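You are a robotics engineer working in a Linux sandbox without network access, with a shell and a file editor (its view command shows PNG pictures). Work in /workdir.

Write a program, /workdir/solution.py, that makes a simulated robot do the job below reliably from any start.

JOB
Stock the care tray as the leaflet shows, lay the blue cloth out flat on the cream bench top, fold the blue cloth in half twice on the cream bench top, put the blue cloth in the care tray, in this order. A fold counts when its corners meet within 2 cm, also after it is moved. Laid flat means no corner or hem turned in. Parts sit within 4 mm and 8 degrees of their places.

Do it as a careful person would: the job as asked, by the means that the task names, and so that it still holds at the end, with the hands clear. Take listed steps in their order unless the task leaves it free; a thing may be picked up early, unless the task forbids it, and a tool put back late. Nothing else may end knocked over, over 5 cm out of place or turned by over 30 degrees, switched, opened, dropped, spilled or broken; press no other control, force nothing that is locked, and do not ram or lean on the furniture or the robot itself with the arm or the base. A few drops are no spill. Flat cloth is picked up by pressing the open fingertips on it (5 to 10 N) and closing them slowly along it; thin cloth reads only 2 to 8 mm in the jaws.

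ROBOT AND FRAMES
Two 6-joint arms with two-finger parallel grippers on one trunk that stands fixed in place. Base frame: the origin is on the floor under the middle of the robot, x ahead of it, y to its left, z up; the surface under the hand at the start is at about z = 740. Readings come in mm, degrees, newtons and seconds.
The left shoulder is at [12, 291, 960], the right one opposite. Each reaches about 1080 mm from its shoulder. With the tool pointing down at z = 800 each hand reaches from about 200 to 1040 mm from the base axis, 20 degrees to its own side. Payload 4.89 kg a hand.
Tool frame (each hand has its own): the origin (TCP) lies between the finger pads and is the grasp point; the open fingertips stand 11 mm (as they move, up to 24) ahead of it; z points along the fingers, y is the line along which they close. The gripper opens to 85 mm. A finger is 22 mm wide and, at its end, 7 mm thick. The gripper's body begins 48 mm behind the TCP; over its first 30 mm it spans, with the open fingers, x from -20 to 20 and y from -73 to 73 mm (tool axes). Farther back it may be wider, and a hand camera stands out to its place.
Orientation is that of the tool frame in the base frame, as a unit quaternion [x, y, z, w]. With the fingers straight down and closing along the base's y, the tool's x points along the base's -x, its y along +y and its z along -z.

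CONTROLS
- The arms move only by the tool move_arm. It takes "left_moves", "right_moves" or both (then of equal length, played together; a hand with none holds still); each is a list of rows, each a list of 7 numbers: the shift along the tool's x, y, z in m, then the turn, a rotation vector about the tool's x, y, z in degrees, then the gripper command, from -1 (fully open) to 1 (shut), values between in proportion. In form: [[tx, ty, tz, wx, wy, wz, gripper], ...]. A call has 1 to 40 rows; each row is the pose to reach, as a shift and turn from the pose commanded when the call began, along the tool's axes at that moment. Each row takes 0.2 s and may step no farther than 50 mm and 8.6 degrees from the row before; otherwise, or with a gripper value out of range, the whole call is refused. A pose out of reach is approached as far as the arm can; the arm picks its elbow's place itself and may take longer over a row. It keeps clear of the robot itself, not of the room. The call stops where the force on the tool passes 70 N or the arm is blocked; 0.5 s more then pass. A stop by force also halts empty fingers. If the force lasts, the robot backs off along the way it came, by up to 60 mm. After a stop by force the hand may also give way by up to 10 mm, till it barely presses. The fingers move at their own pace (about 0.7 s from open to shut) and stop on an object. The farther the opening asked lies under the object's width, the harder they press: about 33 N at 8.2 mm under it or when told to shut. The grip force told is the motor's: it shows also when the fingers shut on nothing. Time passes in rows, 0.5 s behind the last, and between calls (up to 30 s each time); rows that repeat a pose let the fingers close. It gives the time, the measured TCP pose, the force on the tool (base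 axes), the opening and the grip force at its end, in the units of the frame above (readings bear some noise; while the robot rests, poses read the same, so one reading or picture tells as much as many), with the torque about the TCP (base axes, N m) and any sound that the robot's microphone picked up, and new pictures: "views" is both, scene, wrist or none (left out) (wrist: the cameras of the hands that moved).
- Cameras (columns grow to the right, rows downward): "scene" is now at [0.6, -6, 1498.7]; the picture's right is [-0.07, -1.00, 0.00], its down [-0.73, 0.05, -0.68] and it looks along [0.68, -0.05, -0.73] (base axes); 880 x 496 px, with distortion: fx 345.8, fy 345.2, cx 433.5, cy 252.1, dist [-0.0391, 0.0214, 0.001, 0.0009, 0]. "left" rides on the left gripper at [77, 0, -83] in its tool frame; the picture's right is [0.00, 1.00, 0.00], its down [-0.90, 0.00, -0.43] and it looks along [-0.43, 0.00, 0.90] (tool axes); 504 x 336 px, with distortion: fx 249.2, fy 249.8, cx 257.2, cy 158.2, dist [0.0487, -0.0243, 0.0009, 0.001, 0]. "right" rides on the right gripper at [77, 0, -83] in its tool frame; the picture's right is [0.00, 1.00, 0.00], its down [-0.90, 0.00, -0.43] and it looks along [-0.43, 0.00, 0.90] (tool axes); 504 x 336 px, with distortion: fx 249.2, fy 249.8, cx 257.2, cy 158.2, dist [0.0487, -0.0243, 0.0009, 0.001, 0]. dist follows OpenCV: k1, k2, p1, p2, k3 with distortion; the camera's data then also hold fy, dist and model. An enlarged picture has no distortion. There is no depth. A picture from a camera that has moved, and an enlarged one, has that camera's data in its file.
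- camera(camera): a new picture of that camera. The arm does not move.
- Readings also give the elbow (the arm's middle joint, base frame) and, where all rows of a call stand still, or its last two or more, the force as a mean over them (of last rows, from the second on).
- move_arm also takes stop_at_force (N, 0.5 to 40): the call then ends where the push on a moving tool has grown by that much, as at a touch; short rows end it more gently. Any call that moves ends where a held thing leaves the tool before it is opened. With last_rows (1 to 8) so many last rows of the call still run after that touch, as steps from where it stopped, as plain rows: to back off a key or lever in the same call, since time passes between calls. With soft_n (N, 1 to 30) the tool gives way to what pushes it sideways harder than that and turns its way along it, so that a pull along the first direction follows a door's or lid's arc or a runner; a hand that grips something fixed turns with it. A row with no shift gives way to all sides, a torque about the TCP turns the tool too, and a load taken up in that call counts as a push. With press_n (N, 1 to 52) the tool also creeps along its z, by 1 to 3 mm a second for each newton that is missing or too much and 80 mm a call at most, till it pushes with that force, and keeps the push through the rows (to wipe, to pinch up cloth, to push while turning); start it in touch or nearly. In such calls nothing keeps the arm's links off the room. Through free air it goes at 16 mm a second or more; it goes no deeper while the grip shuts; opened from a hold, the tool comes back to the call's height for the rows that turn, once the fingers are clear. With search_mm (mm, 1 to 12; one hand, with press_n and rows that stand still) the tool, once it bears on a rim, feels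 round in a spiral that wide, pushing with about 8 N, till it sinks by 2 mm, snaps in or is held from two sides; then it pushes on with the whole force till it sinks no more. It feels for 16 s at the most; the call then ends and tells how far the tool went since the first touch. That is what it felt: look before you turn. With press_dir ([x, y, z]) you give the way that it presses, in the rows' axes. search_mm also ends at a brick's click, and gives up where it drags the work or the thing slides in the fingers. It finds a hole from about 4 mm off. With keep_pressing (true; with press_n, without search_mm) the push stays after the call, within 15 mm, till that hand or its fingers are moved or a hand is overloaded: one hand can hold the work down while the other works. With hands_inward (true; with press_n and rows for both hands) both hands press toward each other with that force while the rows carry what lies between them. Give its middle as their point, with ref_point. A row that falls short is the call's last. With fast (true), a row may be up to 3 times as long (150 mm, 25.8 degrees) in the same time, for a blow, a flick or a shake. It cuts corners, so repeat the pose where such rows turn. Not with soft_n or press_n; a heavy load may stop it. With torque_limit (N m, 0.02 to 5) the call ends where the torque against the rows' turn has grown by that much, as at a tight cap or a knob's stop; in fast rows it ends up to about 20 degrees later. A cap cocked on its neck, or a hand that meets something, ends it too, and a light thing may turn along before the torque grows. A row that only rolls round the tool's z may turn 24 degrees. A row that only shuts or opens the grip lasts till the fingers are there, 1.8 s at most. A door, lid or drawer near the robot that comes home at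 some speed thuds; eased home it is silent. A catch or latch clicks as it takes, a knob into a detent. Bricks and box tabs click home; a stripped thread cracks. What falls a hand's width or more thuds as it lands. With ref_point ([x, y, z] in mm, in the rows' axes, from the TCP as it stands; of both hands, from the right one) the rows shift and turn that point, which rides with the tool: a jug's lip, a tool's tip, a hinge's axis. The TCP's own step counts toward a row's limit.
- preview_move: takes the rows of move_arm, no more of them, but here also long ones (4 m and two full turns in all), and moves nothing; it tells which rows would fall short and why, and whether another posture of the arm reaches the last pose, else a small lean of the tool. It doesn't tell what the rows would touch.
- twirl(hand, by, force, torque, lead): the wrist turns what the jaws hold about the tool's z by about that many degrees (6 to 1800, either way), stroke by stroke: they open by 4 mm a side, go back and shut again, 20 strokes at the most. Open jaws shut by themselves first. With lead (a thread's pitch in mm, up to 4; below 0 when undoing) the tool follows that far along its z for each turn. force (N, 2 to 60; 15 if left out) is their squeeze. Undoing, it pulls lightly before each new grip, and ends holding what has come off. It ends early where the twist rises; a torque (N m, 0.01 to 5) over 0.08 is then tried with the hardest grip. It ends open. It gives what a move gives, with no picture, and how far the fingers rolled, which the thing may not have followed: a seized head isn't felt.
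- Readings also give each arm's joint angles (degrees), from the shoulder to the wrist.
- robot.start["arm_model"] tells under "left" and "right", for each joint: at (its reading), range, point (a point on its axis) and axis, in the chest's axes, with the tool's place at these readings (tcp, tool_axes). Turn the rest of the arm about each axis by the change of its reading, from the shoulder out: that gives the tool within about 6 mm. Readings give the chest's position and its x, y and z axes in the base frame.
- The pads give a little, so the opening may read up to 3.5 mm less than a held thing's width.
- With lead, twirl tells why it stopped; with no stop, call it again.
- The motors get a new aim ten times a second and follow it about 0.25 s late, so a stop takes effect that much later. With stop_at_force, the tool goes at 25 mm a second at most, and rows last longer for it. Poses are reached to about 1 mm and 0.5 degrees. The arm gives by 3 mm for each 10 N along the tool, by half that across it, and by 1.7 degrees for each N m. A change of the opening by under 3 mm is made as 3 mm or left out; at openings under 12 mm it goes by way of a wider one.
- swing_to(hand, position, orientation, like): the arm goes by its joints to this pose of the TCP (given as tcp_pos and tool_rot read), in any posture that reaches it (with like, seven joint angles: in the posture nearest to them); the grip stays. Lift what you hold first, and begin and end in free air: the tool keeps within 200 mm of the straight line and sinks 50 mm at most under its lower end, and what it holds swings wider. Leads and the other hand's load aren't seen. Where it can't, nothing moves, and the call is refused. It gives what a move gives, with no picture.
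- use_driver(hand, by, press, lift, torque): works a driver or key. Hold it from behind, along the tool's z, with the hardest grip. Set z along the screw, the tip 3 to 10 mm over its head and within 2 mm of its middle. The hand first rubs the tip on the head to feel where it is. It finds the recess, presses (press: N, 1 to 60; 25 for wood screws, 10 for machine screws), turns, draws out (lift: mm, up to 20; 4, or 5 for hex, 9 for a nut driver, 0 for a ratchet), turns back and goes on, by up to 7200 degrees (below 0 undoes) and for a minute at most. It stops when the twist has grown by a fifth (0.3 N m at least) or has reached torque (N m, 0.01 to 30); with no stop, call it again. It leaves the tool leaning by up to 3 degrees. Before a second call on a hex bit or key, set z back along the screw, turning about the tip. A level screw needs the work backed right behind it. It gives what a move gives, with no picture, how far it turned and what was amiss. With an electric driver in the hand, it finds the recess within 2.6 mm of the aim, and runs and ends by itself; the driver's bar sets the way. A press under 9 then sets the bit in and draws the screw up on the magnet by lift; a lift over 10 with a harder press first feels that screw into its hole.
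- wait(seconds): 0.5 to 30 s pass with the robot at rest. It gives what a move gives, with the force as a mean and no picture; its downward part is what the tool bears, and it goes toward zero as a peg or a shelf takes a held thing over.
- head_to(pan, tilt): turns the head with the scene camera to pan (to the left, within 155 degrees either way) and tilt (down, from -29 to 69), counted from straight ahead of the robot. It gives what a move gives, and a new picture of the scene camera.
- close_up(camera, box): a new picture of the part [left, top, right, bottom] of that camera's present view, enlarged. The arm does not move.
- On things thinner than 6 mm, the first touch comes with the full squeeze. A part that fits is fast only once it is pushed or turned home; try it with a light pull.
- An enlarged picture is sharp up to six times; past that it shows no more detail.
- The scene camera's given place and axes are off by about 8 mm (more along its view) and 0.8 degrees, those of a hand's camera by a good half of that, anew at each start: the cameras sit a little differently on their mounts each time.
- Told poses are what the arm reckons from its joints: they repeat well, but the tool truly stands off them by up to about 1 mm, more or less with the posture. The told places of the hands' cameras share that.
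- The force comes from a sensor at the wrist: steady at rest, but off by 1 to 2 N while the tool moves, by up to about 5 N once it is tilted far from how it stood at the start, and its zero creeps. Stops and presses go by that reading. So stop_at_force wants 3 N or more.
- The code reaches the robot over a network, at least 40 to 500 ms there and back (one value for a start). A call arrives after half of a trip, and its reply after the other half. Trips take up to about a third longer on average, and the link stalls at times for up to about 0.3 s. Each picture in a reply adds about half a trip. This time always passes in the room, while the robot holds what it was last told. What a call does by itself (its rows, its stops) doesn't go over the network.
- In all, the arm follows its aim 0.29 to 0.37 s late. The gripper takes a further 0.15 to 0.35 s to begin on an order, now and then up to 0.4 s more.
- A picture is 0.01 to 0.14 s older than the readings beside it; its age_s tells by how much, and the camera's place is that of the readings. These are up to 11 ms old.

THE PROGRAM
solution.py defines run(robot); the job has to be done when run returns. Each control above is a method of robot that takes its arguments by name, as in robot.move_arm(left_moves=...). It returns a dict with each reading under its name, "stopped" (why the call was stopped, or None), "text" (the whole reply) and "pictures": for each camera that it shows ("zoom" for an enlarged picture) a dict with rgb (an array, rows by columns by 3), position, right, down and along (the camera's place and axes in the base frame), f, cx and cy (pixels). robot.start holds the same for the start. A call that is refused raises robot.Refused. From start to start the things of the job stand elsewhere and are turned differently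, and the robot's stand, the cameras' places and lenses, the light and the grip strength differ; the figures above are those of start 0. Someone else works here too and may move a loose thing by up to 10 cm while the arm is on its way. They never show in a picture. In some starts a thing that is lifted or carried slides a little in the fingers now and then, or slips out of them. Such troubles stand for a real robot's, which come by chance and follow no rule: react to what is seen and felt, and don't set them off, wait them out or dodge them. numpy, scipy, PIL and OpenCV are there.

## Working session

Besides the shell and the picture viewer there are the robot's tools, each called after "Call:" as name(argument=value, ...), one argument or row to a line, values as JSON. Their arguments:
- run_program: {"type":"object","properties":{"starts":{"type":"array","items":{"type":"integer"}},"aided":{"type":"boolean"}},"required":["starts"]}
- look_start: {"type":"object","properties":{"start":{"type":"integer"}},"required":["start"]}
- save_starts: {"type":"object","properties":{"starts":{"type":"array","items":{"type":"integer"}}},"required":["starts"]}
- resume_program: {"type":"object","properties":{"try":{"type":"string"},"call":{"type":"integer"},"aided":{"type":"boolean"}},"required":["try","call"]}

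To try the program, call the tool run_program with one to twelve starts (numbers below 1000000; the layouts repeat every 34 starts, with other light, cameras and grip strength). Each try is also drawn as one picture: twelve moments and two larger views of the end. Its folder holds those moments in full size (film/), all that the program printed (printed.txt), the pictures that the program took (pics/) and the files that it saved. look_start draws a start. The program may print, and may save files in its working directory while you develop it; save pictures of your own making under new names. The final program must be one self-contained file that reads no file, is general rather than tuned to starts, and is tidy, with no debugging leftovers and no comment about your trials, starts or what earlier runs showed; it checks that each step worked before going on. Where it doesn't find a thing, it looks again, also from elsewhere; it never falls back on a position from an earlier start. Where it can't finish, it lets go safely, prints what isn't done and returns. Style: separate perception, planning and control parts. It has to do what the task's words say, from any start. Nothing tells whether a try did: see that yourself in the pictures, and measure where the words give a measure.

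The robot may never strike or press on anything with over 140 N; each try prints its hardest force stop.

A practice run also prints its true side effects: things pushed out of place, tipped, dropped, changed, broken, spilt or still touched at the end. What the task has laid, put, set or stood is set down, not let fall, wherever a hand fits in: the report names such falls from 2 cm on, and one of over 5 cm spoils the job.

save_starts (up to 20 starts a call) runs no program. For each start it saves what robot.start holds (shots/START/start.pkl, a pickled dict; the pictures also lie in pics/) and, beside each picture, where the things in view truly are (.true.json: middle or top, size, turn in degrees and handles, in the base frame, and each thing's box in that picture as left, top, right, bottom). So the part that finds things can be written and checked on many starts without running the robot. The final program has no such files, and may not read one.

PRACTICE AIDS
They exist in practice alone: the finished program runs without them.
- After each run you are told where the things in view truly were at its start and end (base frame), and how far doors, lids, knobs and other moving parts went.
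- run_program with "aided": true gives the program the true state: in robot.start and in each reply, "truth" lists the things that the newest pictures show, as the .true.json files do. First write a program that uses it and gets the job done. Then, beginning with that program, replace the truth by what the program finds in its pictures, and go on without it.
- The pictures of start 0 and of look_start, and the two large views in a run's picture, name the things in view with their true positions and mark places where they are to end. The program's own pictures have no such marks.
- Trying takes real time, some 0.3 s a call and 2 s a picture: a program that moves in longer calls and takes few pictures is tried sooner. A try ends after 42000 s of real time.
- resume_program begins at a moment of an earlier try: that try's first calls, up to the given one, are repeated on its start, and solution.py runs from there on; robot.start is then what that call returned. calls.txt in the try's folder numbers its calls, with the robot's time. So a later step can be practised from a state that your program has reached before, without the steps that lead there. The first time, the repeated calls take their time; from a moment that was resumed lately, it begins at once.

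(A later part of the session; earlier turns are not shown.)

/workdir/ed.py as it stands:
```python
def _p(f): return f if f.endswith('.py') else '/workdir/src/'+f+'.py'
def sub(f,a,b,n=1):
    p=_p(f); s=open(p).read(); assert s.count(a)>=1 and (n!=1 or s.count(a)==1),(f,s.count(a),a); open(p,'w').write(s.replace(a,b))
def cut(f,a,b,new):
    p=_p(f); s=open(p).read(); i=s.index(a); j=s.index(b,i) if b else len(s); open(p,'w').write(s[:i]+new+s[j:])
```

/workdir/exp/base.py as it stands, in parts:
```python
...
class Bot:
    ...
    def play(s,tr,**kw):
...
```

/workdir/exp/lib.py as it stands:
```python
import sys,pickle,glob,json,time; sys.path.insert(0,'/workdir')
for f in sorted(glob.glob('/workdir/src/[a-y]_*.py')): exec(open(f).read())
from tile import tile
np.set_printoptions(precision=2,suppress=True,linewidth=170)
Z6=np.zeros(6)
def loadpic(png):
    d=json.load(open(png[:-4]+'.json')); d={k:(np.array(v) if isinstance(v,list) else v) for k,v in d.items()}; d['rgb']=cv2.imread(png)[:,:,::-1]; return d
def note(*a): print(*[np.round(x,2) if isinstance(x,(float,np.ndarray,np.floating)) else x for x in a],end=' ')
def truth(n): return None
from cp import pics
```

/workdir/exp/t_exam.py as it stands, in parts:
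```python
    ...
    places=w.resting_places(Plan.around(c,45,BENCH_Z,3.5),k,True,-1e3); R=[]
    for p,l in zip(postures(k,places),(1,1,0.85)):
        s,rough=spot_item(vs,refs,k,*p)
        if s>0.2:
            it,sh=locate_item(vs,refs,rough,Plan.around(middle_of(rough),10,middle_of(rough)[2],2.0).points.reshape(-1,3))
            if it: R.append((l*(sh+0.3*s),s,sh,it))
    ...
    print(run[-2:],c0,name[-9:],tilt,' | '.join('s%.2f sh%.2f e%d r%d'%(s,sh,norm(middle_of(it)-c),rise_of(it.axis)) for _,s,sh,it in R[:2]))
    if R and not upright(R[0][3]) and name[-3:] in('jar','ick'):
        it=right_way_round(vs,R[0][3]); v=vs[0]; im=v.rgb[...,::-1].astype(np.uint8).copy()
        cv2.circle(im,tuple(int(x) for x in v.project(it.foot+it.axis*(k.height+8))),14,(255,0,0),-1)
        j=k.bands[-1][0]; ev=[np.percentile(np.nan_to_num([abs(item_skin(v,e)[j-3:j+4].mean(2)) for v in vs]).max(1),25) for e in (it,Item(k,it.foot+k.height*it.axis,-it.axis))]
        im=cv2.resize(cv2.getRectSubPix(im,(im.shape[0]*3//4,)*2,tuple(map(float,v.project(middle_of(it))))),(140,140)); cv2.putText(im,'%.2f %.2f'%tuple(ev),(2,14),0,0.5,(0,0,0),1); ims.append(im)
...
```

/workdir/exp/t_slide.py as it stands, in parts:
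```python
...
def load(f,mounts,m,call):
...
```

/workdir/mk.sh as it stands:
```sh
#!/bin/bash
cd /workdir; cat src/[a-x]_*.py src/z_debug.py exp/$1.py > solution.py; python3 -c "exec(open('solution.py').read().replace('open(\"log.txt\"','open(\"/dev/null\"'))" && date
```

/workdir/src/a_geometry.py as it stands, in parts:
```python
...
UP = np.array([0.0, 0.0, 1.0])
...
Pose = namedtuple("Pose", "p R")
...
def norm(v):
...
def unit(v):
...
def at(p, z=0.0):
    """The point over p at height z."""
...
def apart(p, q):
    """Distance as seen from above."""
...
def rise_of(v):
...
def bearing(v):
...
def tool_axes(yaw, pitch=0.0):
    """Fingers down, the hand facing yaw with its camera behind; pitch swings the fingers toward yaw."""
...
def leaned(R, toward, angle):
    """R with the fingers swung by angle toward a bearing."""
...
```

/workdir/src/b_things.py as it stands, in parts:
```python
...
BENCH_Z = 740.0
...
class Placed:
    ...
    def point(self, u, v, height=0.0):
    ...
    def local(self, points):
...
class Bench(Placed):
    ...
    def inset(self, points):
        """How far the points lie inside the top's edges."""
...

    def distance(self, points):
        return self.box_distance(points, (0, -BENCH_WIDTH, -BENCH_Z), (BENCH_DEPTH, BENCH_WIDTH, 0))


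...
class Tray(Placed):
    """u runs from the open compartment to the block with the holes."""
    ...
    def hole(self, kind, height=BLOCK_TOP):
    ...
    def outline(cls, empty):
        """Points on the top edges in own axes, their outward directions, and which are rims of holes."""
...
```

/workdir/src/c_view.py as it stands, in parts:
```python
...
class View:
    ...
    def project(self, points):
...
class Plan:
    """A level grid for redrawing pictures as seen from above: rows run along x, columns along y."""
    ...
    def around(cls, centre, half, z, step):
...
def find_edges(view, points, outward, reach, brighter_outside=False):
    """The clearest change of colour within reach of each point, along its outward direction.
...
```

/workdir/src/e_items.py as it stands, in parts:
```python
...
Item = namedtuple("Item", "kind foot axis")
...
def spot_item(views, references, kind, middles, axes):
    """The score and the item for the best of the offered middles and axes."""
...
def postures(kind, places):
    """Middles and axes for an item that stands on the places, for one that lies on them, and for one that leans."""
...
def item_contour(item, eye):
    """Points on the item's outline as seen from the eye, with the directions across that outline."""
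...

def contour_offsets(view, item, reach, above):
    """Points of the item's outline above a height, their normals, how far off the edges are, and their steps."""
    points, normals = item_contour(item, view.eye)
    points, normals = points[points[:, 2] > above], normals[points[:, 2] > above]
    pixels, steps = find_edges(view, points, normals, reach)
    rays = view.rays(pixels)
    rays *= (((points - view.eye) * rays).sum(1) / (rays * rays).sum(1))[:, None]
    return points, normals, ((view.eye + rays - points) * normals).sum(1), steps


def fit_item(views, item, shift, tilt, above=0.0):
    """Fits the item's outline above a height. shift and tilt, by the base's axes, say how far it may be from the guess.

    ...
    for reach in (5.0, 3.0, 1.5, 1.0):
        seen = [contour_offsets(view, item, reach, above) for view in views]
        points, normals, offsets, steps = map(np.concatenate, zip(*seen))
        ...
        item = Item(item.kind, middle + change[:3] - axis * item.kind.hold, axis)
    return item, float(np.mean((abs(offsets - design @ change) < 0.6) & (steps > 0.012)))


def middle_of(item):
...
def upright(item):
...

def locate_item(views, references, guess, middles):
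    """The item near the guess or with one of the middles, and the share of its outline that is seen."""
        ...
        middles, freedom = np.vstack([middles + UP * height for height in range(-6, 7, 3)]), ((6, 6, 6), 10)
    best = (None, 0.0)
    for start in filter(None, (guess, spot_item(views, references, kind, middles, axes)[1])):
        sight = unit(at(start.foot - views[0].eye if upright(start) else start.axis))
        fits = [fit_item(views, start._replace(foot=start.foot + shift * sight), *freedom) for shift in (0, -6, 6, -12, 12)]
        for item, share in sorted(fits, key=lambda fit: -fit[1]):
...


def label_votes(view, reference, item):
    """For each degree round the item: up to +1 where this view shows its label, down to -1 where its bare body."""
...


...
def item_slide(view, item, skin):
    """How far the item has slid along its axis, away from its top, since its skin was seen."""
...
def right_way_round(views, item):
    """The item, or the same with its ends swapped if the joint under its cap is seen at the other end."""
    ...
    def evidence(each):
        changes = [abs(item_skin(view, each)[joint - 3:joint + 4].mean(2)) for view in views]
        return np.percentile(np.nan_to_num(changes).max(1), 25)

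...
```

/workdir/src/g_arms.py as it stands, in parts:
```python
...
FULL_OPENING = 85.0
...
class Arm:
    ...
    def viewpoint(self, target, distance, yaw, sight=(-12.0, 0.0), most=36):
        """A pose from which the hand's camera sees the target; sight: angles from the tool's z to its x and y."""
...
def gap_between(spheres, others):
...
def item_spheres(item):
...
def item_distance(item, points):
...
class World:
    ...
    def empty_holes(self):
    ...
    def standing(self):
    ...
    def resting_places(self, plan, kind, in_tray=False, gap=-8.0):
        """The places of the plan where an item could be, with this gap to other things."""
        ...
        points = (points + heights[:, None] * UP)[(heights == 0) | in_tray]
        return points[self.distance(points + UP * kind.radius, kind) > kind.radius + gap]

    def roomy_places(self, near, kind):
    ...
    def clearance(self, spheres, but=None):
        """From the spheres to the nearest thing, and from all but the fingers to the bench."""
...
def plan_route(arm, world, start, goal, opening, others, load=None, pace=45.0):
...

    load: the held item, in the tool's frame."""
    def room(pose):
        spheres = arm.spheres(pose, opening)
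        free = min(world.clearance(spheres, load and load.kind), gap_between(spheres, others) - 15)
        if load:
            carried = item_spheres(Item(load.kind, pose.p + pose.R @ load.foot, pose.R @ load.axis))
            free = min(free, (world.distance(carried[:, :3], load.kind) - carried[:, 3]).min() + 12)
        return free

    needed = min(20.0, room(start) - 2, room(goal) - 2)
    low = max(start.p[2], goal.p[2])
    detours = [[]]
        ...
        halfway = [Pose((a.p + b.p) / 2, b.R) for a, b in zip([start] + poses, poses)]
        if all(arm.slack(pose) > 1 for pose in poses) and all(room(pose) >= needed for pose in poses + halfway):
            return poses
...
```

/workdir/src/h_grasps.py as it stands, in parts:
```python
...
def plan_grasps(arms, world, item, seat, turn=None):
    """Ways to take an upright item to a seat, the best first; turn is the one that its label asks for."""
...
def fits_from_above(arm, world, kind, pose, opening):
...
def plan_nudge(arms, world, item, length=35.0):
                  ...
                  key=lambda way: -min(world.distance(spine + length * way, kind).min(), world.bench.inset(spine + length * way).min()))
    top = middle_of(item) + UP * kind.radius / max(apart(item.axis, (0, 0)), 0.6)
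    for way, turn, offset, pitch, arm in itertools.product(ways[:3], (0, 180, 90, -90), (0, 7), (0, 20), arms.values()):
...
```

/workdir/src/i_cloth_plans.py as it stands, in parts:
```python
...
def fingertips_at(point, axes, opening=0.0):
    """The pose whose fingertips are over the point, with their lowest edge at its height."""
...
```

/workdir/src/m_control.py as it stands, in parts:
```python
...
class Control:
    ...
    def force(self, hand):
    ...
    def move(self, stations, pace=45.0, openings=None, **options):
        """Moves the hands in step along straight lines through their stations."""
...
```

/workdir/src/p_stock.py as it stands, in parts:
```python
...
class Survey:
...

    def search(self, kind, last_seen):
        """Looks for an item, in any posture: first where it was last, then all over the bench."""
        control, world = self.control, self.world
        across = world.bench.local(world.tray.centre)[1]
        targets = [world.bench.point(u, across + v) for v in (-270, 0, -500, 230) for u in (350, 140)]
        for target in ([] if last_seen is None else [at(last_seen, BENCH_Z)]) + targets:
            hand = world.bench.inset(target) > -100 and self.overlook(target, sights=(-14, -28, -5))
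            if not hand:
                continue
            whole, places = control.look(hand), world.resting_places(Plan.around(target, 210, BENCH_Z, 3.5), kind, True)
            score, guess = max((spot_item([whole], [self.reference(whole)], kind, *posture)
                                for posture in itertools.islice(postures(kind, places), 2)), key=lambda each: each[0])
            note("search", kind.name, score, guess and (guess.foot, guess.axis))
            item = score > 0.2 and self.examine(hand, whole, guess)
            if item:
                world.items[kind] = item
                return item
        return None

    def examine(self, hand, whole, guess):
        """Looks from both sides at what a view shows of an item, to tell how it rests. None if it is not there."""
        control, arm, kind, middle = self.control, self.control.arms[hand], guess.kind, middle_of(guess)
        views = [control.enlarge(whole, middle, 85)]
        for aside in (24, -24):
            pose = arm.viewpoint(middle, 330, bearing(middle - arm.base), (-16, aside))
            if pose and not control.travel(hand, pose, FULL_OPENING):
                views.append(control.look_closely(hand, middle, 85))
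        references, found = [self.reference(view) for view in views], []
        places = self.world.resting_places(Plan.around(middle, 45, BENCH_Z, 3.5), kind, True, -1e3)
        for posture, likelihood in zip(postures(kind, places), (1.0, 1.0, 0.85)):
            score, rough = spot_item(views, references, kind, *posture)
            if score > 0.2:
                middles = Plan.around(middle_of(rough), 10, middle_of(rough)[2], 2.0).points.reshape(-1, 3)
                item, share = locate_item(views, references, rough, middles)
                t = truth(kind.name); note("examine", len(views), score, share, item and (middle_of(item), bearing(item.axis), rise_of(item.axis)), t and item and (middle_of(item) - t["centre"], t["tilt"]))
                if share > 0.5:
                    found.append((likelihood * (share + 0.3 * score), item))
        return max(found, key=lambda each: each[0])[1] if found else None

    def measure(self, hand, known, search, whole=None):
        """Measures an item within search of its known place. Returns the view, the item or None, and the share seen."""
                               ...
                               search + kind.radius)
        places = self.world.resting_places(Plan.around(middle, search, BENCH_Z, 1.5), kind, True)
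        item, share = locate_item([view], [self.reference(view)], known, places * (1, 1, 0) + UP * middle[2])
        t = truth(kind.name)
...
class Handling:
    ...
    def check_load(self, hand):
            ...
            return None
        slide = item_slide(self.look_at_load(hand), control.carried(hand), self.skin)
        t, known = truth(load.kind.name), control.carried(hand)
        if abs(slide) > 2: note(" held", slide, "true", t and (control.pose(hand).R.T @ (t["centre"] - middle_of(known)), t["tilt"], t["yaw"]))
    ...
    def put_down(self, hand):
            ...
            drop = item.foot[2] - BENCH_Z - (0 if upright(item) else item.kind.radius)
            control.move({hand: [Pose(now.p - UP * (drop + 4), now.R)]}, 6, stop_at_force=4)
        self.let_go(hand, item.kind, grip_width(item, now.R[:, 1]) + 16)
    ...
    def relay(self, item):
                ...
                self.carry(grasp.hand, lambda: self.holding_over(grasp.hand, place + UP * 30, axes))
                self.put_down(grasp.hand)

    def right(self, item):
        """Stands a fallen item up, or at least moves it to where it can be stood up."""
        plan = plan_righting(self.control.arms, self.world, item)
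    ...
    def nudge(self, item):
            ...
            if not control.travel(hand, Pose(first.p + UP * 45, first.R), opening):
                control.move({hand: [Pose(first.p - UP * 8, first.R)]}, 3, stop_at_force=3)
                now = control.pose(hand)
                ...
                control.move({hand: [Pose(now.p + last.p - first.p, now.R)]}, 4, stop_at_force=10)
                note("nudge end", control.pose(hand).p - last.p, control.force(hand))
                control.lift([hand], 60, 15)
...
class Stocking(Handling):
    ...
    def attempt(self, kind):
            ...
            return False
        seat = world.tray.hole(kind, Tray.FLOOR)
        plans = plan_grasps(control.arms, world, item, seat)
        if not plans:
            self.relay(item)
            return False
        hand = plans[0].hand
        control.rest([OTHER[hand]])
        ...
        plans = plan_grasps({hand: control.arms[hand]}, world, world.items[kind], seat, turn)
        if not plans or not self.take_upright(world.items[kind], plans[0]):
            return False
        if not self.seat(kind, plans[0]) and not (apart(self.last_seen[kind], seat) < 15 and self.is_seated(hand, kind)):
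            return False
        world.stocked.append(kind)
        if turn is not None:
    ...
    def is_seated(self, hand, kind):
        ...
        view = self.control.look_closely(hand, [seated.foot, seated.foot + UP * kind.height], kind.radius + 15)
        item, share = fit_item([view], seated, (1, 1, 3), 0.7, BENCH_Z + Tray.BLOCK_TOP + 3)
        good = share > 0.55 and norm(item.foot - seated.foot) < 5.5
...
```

View /workdir/v/a.png

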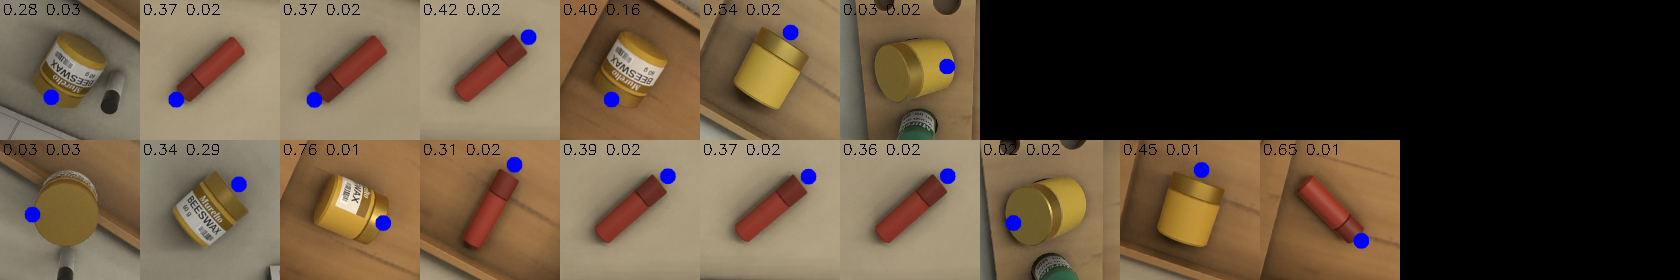

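```bash
cd /workdir && python3 - <<'E'
from ed import *
sub('e_items','.max(1), 25)','.max(1), 10)')
sub('e_items','''def contour_offsets(view, item, reach, above):
    """Points of the item's outline above a height, their normals, how far off the edges are, and their steps."""
    points, normals = item_contour(item, view.eye)
    points, normals = points[points[:, 2] > above], normals[points[:, 2] > above]
    pixels, steps = find_edges(view, points, normals, reach)
    rays = view.rays(pixels)
    rays *= (((points - view.eye) * rays).sum(1) / (rays * rays).sum(1))[:, None]
    return points, normals, ((view.eye + rays - points) * normals).sum(1), steps


def fit_item(views, item, shift, tilt, above=0.0):
    """Fits the item's outline above a height. shift''','''def contour_offsets(view, tray, item, reach):
    """Points of the item's outline that the tray does not hide, their normals, how far off the edges are, and their steps."""
    points, normals = item_contour(item, view.eye)
    pixels, steps = find_edges(view, points, normals, reach)
    rays = view.rays(pixels)
    rays *= (((points - view.eye) * rays).sum(1) / (rays * rays).sum(1))[:, None]
    seen = ~tray.hides(points, view.eye)
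    return points[seen], normals[seen], ((view.eye + rays - points) * normals).sum(1)[seen], steps[seen]


def fit_item(views, tray, item, shift, tilt):
    """Fits the item's outline. shift''')
sub('e_items','contour_offsets(view, item, reach, above) for','contour_offsets(view, tray, item, reach) for')
sub('e_items','return item, float(np.mean((abs(offsets - design @ change) < 0.6) & (steps > 0.012)))',
 'return item, np.sum((abs(offsets - design @ change) < 0.6) & (steps > 0.012)) / max(len(steps), 20 * len(views))')
sub('e_items','def locate_item(views, references, guess, middles):','def locate_item(views, references, tray, guess, middles):')
sub('e_items','fit_item(views, start._replace','fit_item(views, tray, start._replace')
sub('b_things','''    def distance(self, points):
        (u, v), wall''','''    def hides(self, points, eye):
        sights = (eye - points) / np.linalg.norm(eye - points, axis=1)[:, None]
        return self.distance(points + np.arange(0, 50, 6)[:, None, None] * sights).min(0) < 2

    def distance(self, points):
        (u, v), wall''')
sub('g_arms','''        return points[self.distance(points + UP * kind.radius, kind) > kind.radius + gap]
''','''        points = points[self.distance(points + UP * kind.radius, kind) > kind.radius + gap]
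        seats = [self.tray.hole(hole, Tray.FLOOR) for hole in self.empty_holes() if in_tray and hole.radius >= kind.radius]
        return np.vstack([points, *seats])
''')
cut('g_arms','    def room(pose):\n        spheres = arm.spheres(pose, opening)','    low = max(start','''    def room(pose):
        """Round the arm, and round its load."""
        spheres, spare = arm.spheres(pose, opening), 1e3
        if load:
            carried = item_spheres(Item(load.kind, pose.p + pose.R @ load.foot, pose.R @ load.axis))
            spare = (world.distance(carried[:, :3], load.kind) - carried[:, 3]).min()
        return np.array([min(world.clearance(spheres, load and load.kind), gap_between(spheres, others) - 15), spare])

    needed = np.min([(20, 8), room(start) - 2, room(goal) - 2], 0)
''')
sub('g_arms','all(room(pose) >= needed for pose','all((room(pose) >= needed).all() for pose')
cut('p_stock','    def search(self','    def measure(self','''    def search(self, kind, last_seen):
        """Looks for an item, in any posture: first where it was last, then all over the bench."""
        world, tried, best = self.world, [], (0.55, None)
        across = world.bench.local(world.tray.centre)[1]
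        targets = [world.bench.point(u, across + v) for v in (-270, 0, -500, 230) for u in (350, 140)]
        for target in ([] if last_seen is None else [at(last_seen, BENCH_Z)]) + targets:
            for middle in self.likely_places(kind, target):
                if best[0] < 0.68 and all(apart(middle, other) > 25 for other in tried):
                    tried.append(middle)
                    best = max(best, self.examine(kind, middle), key=lambda each: each[0])
            if best[0] >= 0.68:
                break
        if best[1]:
            world.items[kind] = best[1]
        return best[1]

    def likely_places(self, kind, target):
        """Up to three places round the target where a hand's camera sees something like the item."""
        hand = self.world.bench.inset(target) > -100 and self.overlook(target, sights=(-14, -28, -5))
        if not hand:
            return []
        view, middles = self.control.look(hand), []
        places = self.world.resting_places(Plan.around(target, 210, BENCH_Z, 3.5), kind, True)
        for _ in range(3):
            score, guess = max((spot_item([view], [self.reference(view)], kind, *posture)
                                for posture in itertools.islice(postures(kind, places), 2)), key=lambda each: each[0])
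            note("search", kind.name, score, guess and (guess.foot, guess.axis))
            if score < 0.2:
                break
            middles.append(middle_of(guess))
            places = places[np.hypot(*(places - middles[-1]).T[:2]) > 60]
        return middles

    def examine(self, kind, middle):
        """Looks at a place from three sides to tell how an item rests there. Returns the share of it seen, and the item."""
        control, world, hand = self.control, self.world, self.overlook(middle, 330, (-16, -28, -5))
        if not hand:
            return 0.0, None
        arm, views, found = control.arms[hand], [control.look_closely(hand, middle, 85)], [(0.0, 0.0, None)]
        for aside in (24, -24):
            pose = arm.viewpoint(middle, 330, bearing(middle - arm.base), (-16, aside))
            if pose and not control.travel(hand, pose, FULL_OPENING):
                views.append(control.look_closely(hand, middle, 85))
        references = [self.reference(view) for view in views]
        places = world.resting_places(Plan.around(middle, 45, BENCH_Z, 3.5), kind, True, -1e3)
        for posture, likelihood in zip(postures(kind, places), (1.0, 1.0, 0.85)):
            score, rough = spot_item(views, references, kind, *posture)
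            if score > 0.2:
                middles = Plan.around(middle_of(rough), 10, middle_of(rough)[2], 2.0).points.reshape(-1, 3)
                item, share = locate_item(views, references, world.tray, rough, middles)
                t = truth(kind.name); note("examine", len(views), score, share, item and (middle_of(item), bearing(item.axis), rise_of(item.axis)), t and item and (middle_of(item) - t["centre"], t["tilt"]))
                if item and all(item_distance(other, middle_of(item)) > 0 for other in world.standing() if other.kind is not kind):
                    found.append((likelihood * (share + 0.3 * score), share, right_way_round(views, item)))
        return max(found, key=lambda each: each[0])[1:]

''')
sub('p_stock','locate_item([view], [self.reference(view)], known, places * (1, 1, 0) + UP * middle[2])','locate_item([view], [self.reference(view)], self.world.tray, known, middles)')
sub('p_stock','        places = self.world.resting_places(Plan.around(middle, search, BENCH_Z, 1.5), kind, True)\n','        middles = Plan.around(middle, search, middle[2], 1.5).points.reshape(-1, 3)\n')
sub('p_stock','fit_item([view], seated, (1, 1, 3), 0.7, BENCH_Z + Tray.BLOCK_TOP + 3)','fit_item([view], self.world.tray, seated, (1, 1, 3), 0.7)')
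sub('p_stock','''        slide = item_slide(self.look_at_load(hand), control.carried(hand), self.skin)
''','''        slide = item_slide(self.look_at_load(hand), control.carried(hand), self.skin) if upright(control.carried(hand)) else 0.0
''')
sub('p_stock','now.p - UP * (drop + 4)','now.p - UP * (drop + 12)')
sub('p_stock','''                self.put_down(grasp.hand)

    def right''','''                self.put_down(grasp.hand)
        self.world.items.pop(item.kind, None)

    def right''')
sub('p_stock','''        seat = world.tray.hole(kind, Tray.FLOOR)
        plans = plan_grasps(control.arms, world, item, seat)
''','''        seat = world.tray.hole(kind, Tray.FLOOR)
        if norm(item.foot - seat) < 6:
            world.stocked.append(kind)
            return True
        plans = plan_grasps(control.arms, world, item, seat)
''')
sub('p_stock','''        if not plans or not self.take_upright(world.items[kind], plans[0]):
            return False
        if not self.seat(kind, plans[0]) and not (apart(self.last_seen[kind], seat) < 15 and self.is_seated(hand, kind)):
            return False
''','''        if not (plans and self.take_upright(world.items[kind], plans[0]) and self.seat(kind, plans[0])):
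            return False
''')
cut('p_stock','''                control.move({hand: [Pose(first.p - UP * 8''','''                note("nudge end"''','''                control.move({hand: [Pose(first.p + UP * 2, first.R)]}, 10, stop_at_force=8)
                now = control.pose(hand)
                note("nudge at", now.p - first.p, control.force(hand))
                control.play({hand: [Pose(now.p + share * (last.p - first.p), now.R) for share in np.linspace(-0.4, 1, 15).clip(0)]},
                             press_n=5)
''')
cut('h_grasps','''    top = middle_of(item) + UP * kind.radius''',None,'''    height = kind.radius / max(apart(item.axis, (0, 0)), 0.6)
    for way, (turn, opening), lean, arm in itertools.product(ways[:3], ((0, kind.radius), (180, kind.radius), (0, 0), (180, 0), (90, 0), (-90, 0)),
                                                             (0, 20), arms.values()):
        axes = leaned(tool_axes(along + turn), bearing(-way), lean)
        touch = middle_of(item) - axes[:, 2] * height + way * (0 if opening else 4)
        poses = [fingertips_at(touch + way * shift, axes, opening) for shift in (0, length)]
        if all(fits_from_above(arm, world, kind, pose, opening) for pose in poses):
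            return arm.hand, opening, poses
    return None
''')
E
./mk.sh w1; sed -i 's/locate_item(vs,refs,rough/locate_item(vs,refs,w.tray,rough/; s/max(1),25)/max(1),10)/' exp/t_exam.py; python3 exp/t_exam.py 0 > /tmp/o0 & python3 exp/t_exam.py 1 > /tmp/o1; wait; sort /tmp/o0 /tmp/o1 | awk '{ if ($0 !~ /^[^|]*sh(0.[789]|1)[^|]* e[012] /) print }'; cat exp/t_right.py | head -40
```

```text
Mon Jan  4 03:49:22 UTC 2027
11 224 eswax jar 0 s0.37 sh0.58 e48 r0 | s0.52 sh0.62 e20 r-20
16 606 ch-up pen 0 
28 324 eswax jar 0 s0.49 sh0.61 e23 r89 | s0.49 sh0.59 e22 r0
28 456 eswax jar 45 s0.55 sh0.59 e17 r0 | s0.44 sh0.56 e18 r89
28 489 eswax jar 46 s0.53 sh0.55 e18 r0 | s0.64 sh0.63 e35 r-36
t8 342 -up stick 90 s0.56 sh0.87 e19 r0 | s0.61 sh0.86 e20 r0
exec(open('/workdir/exp/lib.py').read()); note=lambda *a: None
from multiprocessing import Pool
from collections import Counter
WS=pickle.load(open('exp/worlds.pkl','rb')); st=pickle.load(open('shots/0/start.pkl','rb')); arms={h:Arm(h,st) for h in HANDS}
def one(n):
    rng=np.random.default_rng(n); s=n%34
    w=World(); W=WS[s]; w.bench,w.tray,w.leaflet=Bench(*W[0]),Tray(*W[1]),Leaflet(*W[2])
    k=rng.integers(5); kind=LEAFLET_ORDER[k]; w.stocked=list(LEAFLET_ORDER[:k]); mode=['in','wall','out','outwall'][n//34%4]
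    while True:
        ax=heading(rng.uniform(0,360) if 'wall' not in mode else w.tray.yaw+90*rng.integers(4))
        m=(w.tray.point(rng.uniform(-147,55),rng.uniform(-104,104),6) if mode in('in','wall') else w.tray.point(rng.uniform(-330,330),rng.uniform(-280,280)))+UP*kind.radius
        if mode[0]=='o' and w.tray.footprint_distance(m)<0: continue
        it=Item(kind,m-ax*kind.height/2,ax); sp=item_spheres(it)[:,:3]; d=w.distance(sp).min()-kind.radius
        if d>0 and w.bench.inset(sp).min()>10 and ('wall' not in mode or d<2): break
    seq=''; t=time.time()
    for _ in range(6):
        p=plan_righting(arms,w,it)
        if p:
            h,take,op,put=p; T=put.R@take.R.T; seq+='E' if grip_width(it,take.R[:,1])==kind.height else ''
            it=Item(kind,put.p+T@(it.foot-take.p),T@it.axis)
            if upright(it): seq+='U'; assert abs(it.foot[2]-740)<.1; break
            seq+='L'
        else:
            p=plan_nudge(arms,w,it)
            if not p: seq+='X'; break
            seq+='N'; it=it._replace(foot=it.foot+0.8*(p[2][1].p-p[2][0].p))
    if seq[-1]!='U': print(n,s,mode,kind.name,seq,w.tray.local(m).round(),m.round(),round(wrap(bearing(ax)-w.tray.yaw)),round(w.tray.yaw),flush=True)
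    return mode,seq,time.time()-t
R=Pool(2).map(one,range(int(sys.argv[1])),1)
print(sorted(Counter(r[:2] for r in R).items()),max(r[2] for r in R))
```

```bash
cd /workdir && python3 - <<'E'
from ed import *
sub('g_arms','''        points = points[self.distance(points + UP * kind.radius, kind) > kind.radius + gap]
        seats = [self.tray.hole(hole, Tray.FLOOR) for hole in self.empty_holes() if in_tray and hole.radius >= kind.radius]
        return np.vstack([points, *seats])
''','''        return points[self.distance(points + UP * kind.radius, kind) > kind.radius + gap]

    def seats_for(self, kind):
        """The bottoms of the empty holes that an item could have dropped into."""
        return np.array([self.tray.hole(hole, Tray.FLOOR) for hole in self.empty_holes() if hole.radius >= kind.radius])
''')
sub('p_stock','''        for posture, likelihood in zip(postures(kind, places), (1.0, 1.0, 0.85)):
''','''        sunk = next(postures(kind, world.seats_for(kind)))
        for posture, likelihood in zip([sunk, *postures(kind, places)], (1.0, 1.0, 1.0, 0.85)):
''')
sub('exp/t_exam.py','zip(postures(k,places),(1,1,0.85))','zip([next(postures(k,w.seats_for(k))),*postures(k,places)],(1,1,1,0.85))')
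sub('exp/t_exam.py',"    if R and not upright(R[0][3]) and name[-3:] in('jar','ick'):","""    if c0 in (324,342,456):
        o=[]
        for v in vs:
            im=v.rgb[...,::-1].astype(np.uint8).copy(); P=contour_offsets(v,w.tray,R[0][3],1)[0]
            for p in v.project(P): cv2.circle(im,tuple(int(x) for x in p),2,(255,0,0),-1)
            o.append(cv2.resize(im,(450,300)))
        cv2.imwrite('/tmp/c%d.png'%c0,np.hstack(o))
    if R and not upright(R[0][3]) and name[-3:] in('jar','ick'):""")
E
./mk.sh w1; python3 exp/t_exam.py 0 > /tmp/o0 & python3 exp/t_exam.py 1 > /tmp/o1; wait; sort /tmp/o0 /tmp/o1 | awk '{ if ($0 !~ /^[^|]*sh(0.[789]|1)[^|]* e[012] / || $2==324) print }'; python3 -c "
import cv2,numpy as np; cv2.imwrite('v/a.png',np.vstack([cv2.imread('/tmp/c%d.png'%i) for i in (324,342)]))"
```

```text
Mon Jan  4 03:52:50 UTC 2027
11 224 eswax jar 0 s0.37 sh0.58 e48 r0 | s0.52 sh0.62 e20 r-20
16 606 ch-up pen 0 
28 324 eswax jar 0 s0.39 sh0.87 e0 r89 | s0.49 sh0.61 e23 r89
28 456 eswax jar 45 s0.55 sh0.59 e17 r0 | s0.44 sh0.56 e18 r89
28 489 eswax jar 46 s0.53 sh0.55 e18 r0 | s0.64 sh0.63 e35 r-36
t8 342 -up stick 90 s0.56 sh0.87 e19 r0 | s0.61 sh0.86 e20 r0
```

View /workdir/v/a.png

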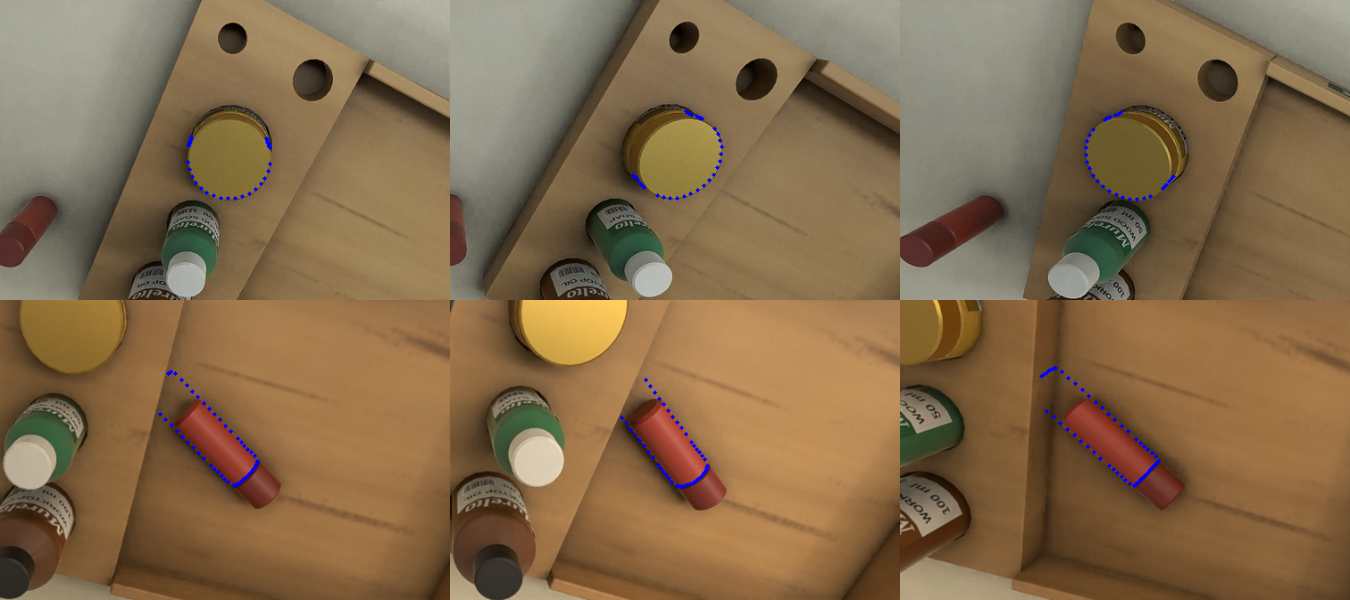

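```bash
cd /workdir && python3 - <<'E'
from ed import *
cut('e_items','    best = (None, 0.0)\n    for start in filter','def label_votes','''    best = (0.0, None, 0.0)
    for start in filter(None, (guess, spot_item(views, references, kind, middles, axes)[1])):
        sight = unit(at(start.foot - views[0].eye if upright(start) else start.axis))
        for shift in (0, -6, 6, -12, 12):
            item, share = fit_item(views, tray, start._replace(foot=start.foot + shift * sight), *freedom)
            score = share > best[2] - 0.15 and spot_item(views, references, kind, middle_of(item)[None], [item.axis])[0]
            if score > 0.2 and share + 0.7 * score > best[0]:
                best = (share + 0.7 * score, item, share)
    return best[1:]


''')
E
./mk.sh w2; python3 exp/t_exam.py 0 > /tmp/o0 & python3 exp/t_exam.py 1 > /tmp/o1; wait; sort /tmp/o0 /tmp/o1 | awk '{ if ($0 !~ /^[^|]*sh(0.[789]|1)[^|]* e[012] / || $2==324) print }'; time python3 exp/t_right.py 544 | cut -c1-900
```

```text
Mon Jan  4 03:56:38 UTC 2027
11 224 eswax jar 0 s0.37 sh0.57 e44 r0 | s0.52 sh0.62 e20 r-20
16 606 ch-up pen 0 
28 324 eswax jar 0 s0.39 sh0.87 e0 r89 | s0.49 sh0.61 e23 r89
28 456 eswax jar 45 s0.55 sh0.59 e17 r0 | s0.69 sh0.57 e36 r-40
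28 489 eswax jar 46 s0.53 sh0.53 e18 r0 | s0.64 sh0.61 e42 r-50
126 24 outwall wood soap bottle NNNNNN [  94. -128.   16.] [ 535. -230.  756.] -180 -90
255 17 outwall worktop oil bottle NX [-110.  133.   20.] [855.  28. 760.] -180 -96
254 16 outwall wood soap bottle NNNNNN [ -87. -128.   16.] [561. -28. 756.] 0 -93
402 28 outwall touch-up stick X [-192.  277.   10.] [1006.   22.  750.] 0 -98
[(('in', 'ELU'), 7), (('in', 'LU'), 44), (('in', 'NLU'), 4), (('in', 'U'), 81), (('out', 'ELU'), 9), (('out', 'LLU'), 1), (('out', 'LU'), 44), (('out', 'NU'), 1), (('out', 'U'), 81), (('outwall', 'ELLU'), 2), (('outwall', 'ELU'), 34), (('outwall', 'LU'), 43), (('outwall', 'NLU'), 8), (('outwall', 'NNLU'), 2), (('outwall', 'NNNNNN'), 2), (('outwall', 'NNNU'), 1), (('outwall', 'NNU'), 1), (('outwall', 'NU'), 10), (('outwall', 'NX'), 1), (('outwall', 'U'), 31), (('outwall', 'X'), 1), (('wall', 'ELU'), 26), (('wall', 'LU'), 24), (('wall', 'NELU'), 3), (('wall', 'NLU'), 15), (('wall', 'NNU'), 9), (('wall', 'NU'), 25), (('wall', 'U'), 34)] 0.1894979476928711
real	0m7.492s
user	0m13.996s
sys	0m0.198s
```

```bash
cd /workdir && cat src/j_fold_plans.py
```

```text
# The cloth is folded from the bench's front edge, where a hem that overhangs can be clasped by its two faces.
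OVERHANG, EDGE_GAP, CLASP_INSET, PARTING = 16.0, 1.2, 14.0, 16.0
CLOSING = np.linspace(65.0, 0.0, 14)
# The way down into the tray: how far before the end and how high the fingertips are, and the share of their last tilt.
# It is longer than the folded cloth, so that all layers are drawn taut.
DESCENT = ((136, 134, 0), (114, 112, 0.2), (76, 84, 0.7), (41, 50, 1), (16, 12, 1), (0, 9, 1))

# How a hand clasps a hem: by how much its fingers point aside, on which side its camera is,
# and by how much its fingers point down.
Clasp = namedtuple("Clasp", "skew camera tilt")
# A frame that the fingertips pass, with its u toward the cloth; and how much of its first tilt and of its last one
# the hand has there, counted from upright.
Pass = namedtuple("Pass", "frame first last")
# The poses of the open hand on its way under the hem, of the hand while it shuts, of the hand with the cloth, and of
# the hand that has let go; or all these by hand.
Clasping = namedtuple("Clasping", "cost coming closing going leaving")


def clasp_pose(frame, clasp, opening=0.0):
    """The fingertips on the frame's v, with their lowest edge at its height."""
    along, side = heading(frame.yaw + clasp.skew), clasp.camera * heading(frame.yaw + clasp.skew + 90)
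    turn, aside = rotation(frame.axes[1] * clasp.tilt), math.sin(math.radians(clasp.skew))
    tip = frame.point(0, 10 * aside, (opening / 2 + 7) * abs(turn[2, 2]))
    return Pose(tip - turn @ (fingertip_lead(opening) * along + 11 * abs(aside) * frame.axes[0]),
                turn @ np.column_stack([side, cross(along, side), along]))


def under_hem(frame, clasp, opening, shift=(0, 0, 0)):
    """The open hand with its lower finger where it is in the clasp, or shifted from there in the frame's axes."""
    shut, upward = clasp_pose(frame, clasp), rotation(frame.axes[1] * clasp.tilt) @ UP
    return Pose(shut.p + shut.R[:, 2] * (fingertip_lead(0) - fingertip_lead(opening)) + upward * opening / 2 + shift @ frame.axes,
                shut.R)


def scooping(frame, clasp):
    """The open hand comes down before the hem, reaches under it, and raises it along its arc on the lower finger."""
    shifts = ((-28, 0, 20), (-24, 0, -20), (0, 0, -31), (0, 0, -20), (-7, 0, -7), (-7, 0, 1), (0, 0, 0))
    return ([clasp_pose(Placed(frame.point(70, 0, 150), frame.yaw), clasp._replace(tilt=85))]
            + [under_hem(frame, clasp, CLOSING[0], shift) for shift in shifts])


def clasp_ways(arm, world, passes, last_tilts, leaving):
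    """The ways for one hand to clasp the hem at the first pass and take it through the others."""
    ways = []
    for skew, camera in itertools.product(range(-50, 51, 10), (1, -1)):
        for tilt in (26, 33, 40, 46, 52):
            clasp = Clasp(skew, camera, tilt)
            coming, shut = scooping(passes[0].frame, clasp), clasp_pose(passes[0].frame, clasp)
            if (all(arm.slack(pose) > 3 for pose in coming + [shut]) and min(map(arm.own_gap, coming[2:4] + [shut])) > 4
                    and not any(norm(shut.p - pose.p) < 60 and norm(shut.R - pose.R) < 0.1 for pose in world.shunned)):
                break
        else:
            continue
        for rank, last in enumerate(last_tilts):
            going = [clasp_pose(each.frame, clasp._replace(tilt=90 + each.first * (tilt - 90) + each.last * (last - 90)))
                     for each in passes]
            gone = [clasp_pose(frame, clasp._replace(tilt=last), PARTING) for frame in leaving]
            if (all(arm.slack(pose) > 8 for pose in gone + going[1:])
                    and all(world.clearance(arm.spheres(pose, PARTING)) > 4 for pose in gone + going[:0:-1])):
                closing = [under_hem(passes[0].frame, clasp, opening) for opening in CLOSING]
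                ways.append(Clasping(0.03 * (tilt - 26) ** 2 + 0.04 * skew ** 2 + 5 * rank, coming, closing, going, gone))
                break
    return ways


def plan_clasping(arms, world, passes, last_tilts, way):
    """The best way for both hands to clasp a hem and take it through their passes, or None.

    way: 1 if the opened fingers are to brush the hem down along the last pass's u, -1 if against it."""
    ways = []
    for hand in HANDS:
        end = passes[hand][-1].frame
        leaving = [Placed(end.point(way * u, 0, height), end.yaw) for u, height in ((PARTING / 2, 0), (14, 6), (27, 9), (27, 60))]
        ways.append(clasp_ways(arms[hand], world, passes[hand], last_tilts, leaving))
    for pair in sorted(itertools.product(*ways), key=lambda pair: pair[0].cost + pair[1].cost):
        costs, coming, closing, going, gone = (dict(zip(HANDS, each)) for each in zip(*pair))
        spheres = [arms[hand].spheres(coming[hand][-1], CLOSING[0]) for hand in HANDS]
        if (gap_between(*spheres) > 12 and min(map(world.clearance, spheres)) > 3
                and clear_way(arms, world, {hand: coming[hand] + going[hand] + gone[hand] for hand in HANDS})):
            return Clasping(sum(costs.values()), coming, closing, going, gone)
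    return None


def clasp_places(bench, corners):
    """By hand: the frame of its clasp, and the near and the far corner of its side.

    corners: anticlockwise from the near left one."""
    return {hand: (Placed(bench.point(-EDGE_GAP, bench.local(near)[1] - side * CLASP_INSET, -2), bench.yaw), near, far)
            for hand, side, near, far in (("left", 1, corners[0], corners[3]), ("right", -1, corners[1], corners[2]))}


def plan_fold(arms, world, corners):
    """The best way to lay the near corners on the far ones, or None."""
    passes, yaw = {}, bearing(corners[3] - corners[2]) - 90
    for hand, (start, near, far) in clasp_places(world.bench, corners).items():
        depth, inset, _ = -start.local(near)
        way, turn = Placed(far, yaw).point(-depth - 6, inset, 9) - start.centre, wrap(yaw - start.yaw)
        passes[hand] = [Pass(Placed(start.centre + share * way + UP * height * norm(way), start.yaw + share * turn), first, last)
                        for share, height, first, last in ((0, 0, 1, 0), (0, 0.025, 1, 0), (0.12, 0.18, 0.6, 0), (0.3, 0.35, 0.2, 0), (0.5, 0.42, 0, 0.5),
                                                           (0.75, 0.26, 0, 1), (0.94, 0.06, 0, 1), (1, 0, 0, 1))]
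    return plan_clasping(arms, world, passes, (105, 90, 78), 1)


def plan_stowing(arms, world, corners):
    """The best way to lift the folded cloth by its near side and lay it into the compartment, or None."""
    places, tray = clasp_places(world.bench, corners), world.tray
    start = Placed(np.mean([frame.centre for frame, _, _ in places.values()], 0), world.bench.yaw)
    turns = sorted((wrap(tray.yaw + quarter - start.yaw) for quarter in (0, 90, 180, 270)), key=abs)[:3]
    for turn, aside in itertools.product(turns, (0, 9, -9, 18, -18)):
        end = Placed(Placed(tray.compartment(), start.yaw + turn).point(-46, aside), start.yaw + turn)
        first, last = start.point(95, 0, 2), end.point(136, 0, -Tray.FLOOR)
        crossed = world.distance(np.linspace(first, last, 12) + UP * 120).min() < 70
        over = [(Placed(first + share * (last - first) + UP * (275 if crossed else 200), start.yaw + share * turn), 0, 0)
                for share in np.linspace(0, 1, 2 + int(abs(turn) // 15))]
        frames = ([(Placed(start.point(u, 0, height), start.yaw), share, 0) for u, height, share in ((0, 0, 1), (0, 7, 1), (25, 50, 0.6), (75, 115, 0.1))]
                  + over + [(Placed(end.point(u, 0, height), end.yaw), 0, share)
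                            for u, height, share in DESCENT])
        passes = {hand: [Pass(Placed(frame.point(*start.local(places[hand][0].centre)), frame.yaw), *tilts) for frame, *tilts in frames]
                  for hand in HANDS}
        plan = plan_clasping(arms, world, passes, (78, 90, 100), -1)
        if plan:
            return plan._replace(cost=plan.cost + abs(aside) + 0.3 * abs(turn))
    return None


def lane_corners(bench, across, width, length):
    return np.array([bench.point(u - OVERHANG, across + side * width / 2) for u, side in ((0, 1), (0, -1), (length, -1), (length, 1))])


def plan_lanes(arms, world, near, width, length, planner):
    """Places along the front edge where a cloth of this size can overhang for the planner's move, the best first."""
    bench, lanes = world.bench, []
    present, tray = bench.local(near)[1], bench.local(world.tray.centre)[1]
    for across in tray + np.sign(present - tray) * np.arange(0, 700, 12):
        corners = lane_corners(bench, across, width, length)
        margin = things_margin(world, np.linspace(corners, np.roll(corners, 1, 0), 8)).min()
        if len(lanes) == 4 or margin > 150 or bench.inset(corners[2:]).min() < 5:
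            break
        plan = margin > 14 and planner(arms, world, corners)
        if plan:
            lanes.append((plan.cost + 0.6 * max(40 - margin, 0), across))
    return [across for _, across in sorted(lanes)]


def pin_ways(arm, world, points, turns):
    """Costs and poses for shut fingertips that go through the points while they turn with the cloth."""
    ways, far = [], int(np.argmax([apart(point, arm.base) for point in points]))
    for aside, pitch in itertools.product((0, 45, -45, 90, -90), (0, 10, 20, 30)):
        yaw = bearing(points[far] - arm.base) + aside - turns[far]
        poses = [air_pose(arm, point, tool_axes(yaw + turn, pitch), 12) for point, turn in zip(points, turns)]
        if all(poses):
            ways.append((max(strain(arm, pose) for pose in poses) + abs(lean_of(poses[-1]) - lean_of(poses[0])), poses))
    return ways


def plan_pinning(arms, world, tracks, turns):
    """The cost and the stations for two fingertips that follow one of the pairs of tracks, each given with its cost."""
    options = []
    for cost, pair in tracks:
        for order in (pair, pair[::-1]):
            ways = [pin_ways(arms[hand], world, points, turns) for hand, points in zip(HANDS, order)]
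            options += [(cost + left[0] + right[0], {"left": left[1], "right": right[1]}) for left, right in itertools.product(*ways)]
    return next((option for option in sorted(options, key=lambda option: option[0]) if clear_way(arms, world, option[1])), None)


def pin_places(corners):
    axes = Placed(corners[0], bearing(corners[0] - corners[1]) - 90).axes
    return corners + ((39, -20, 0), (39, 20, 0), (-21, 21, 0), (-21, -21, 0)) @ axes


def plan_shift(arms, world, corners, across):
    """A pinning that slides and turns the cloth till its first side lies along the front edge, or None."""
    hem = Placed((corners[0] + corners[1]) / 2, bearing(corners[0] - corners[1]) - 90)
    first, turn = Placed(corners.mean(0), hem.yaw), wrap(world.bench.yaw - hem.yaw)
    way = Placed(world.bench.point(12, across), world.bench.yaw).point(*hem.local(first.centre)) - first.centre
    shares, shape = np.linspace(0, 1, 2 + int(abs(turn) // 10)), first.local(corners)
    away = unit(at(first.centre - world.tray.centre))
    for detour in (0, 25, 50, 80):
        frames = [Placed(first.centre + share * way + away * detour * math.sin(math.pi * share), first.yaw + share * turn)
                  for share in shares]
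        for frame in frames[1:-1]:
            frame.centre += world.bench.axes[0] * max(0, 6 - world.bench.local(frame.centre + shape @ frame.axes)[:, 0].min())
        if all(things_margin(world, frame.centre + shape @ frame.axes).min() > 12 for frame in frames[1:-1]):
            break
    tracks = [[frame.point(*pin) for frame in frames] for pin in first.local(pin_places(corners))]
    pushed = max(way @ first.axes[0], 0)
    return plan_pinning(arms, world, ((2 * abs(turn) + 2 * pushed, tracks[:2]), (20 + 10 * (turn < 0), tracks[1::2]),
                                      (20 + 10 * (turn > 0), tracks[::2])), shares * turn)


def plan_pull(arms, world, corners, overhang=OVERHANG):
    """A pinning that pulls the first side straight out over the front edge, or None."""
    inward, pulls = world.bench.axes[0], world.bench.local(corners[:2])[:, 0] + overhang + 2.5
    pins = pin_places(corners)[:2] + (overhang - OVERHANG) * inward
    return plan_pinning(arms, world, [(0, [[pin, pin - pull * inward] for pin, pull in zip(pins, pulls)])], (0, 0))


def plan_draw_back(arms, world, corners, length):
    """A pinning that draws the cloth away from the front edge by its far side, or None."""
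    tracks = [[pin, pin + length * world.bench.axes[0]] for pin in pin_places(corners)[2:]]
    return plan_pinning(arms, world, [(0, tracks)], (0, 0))
```

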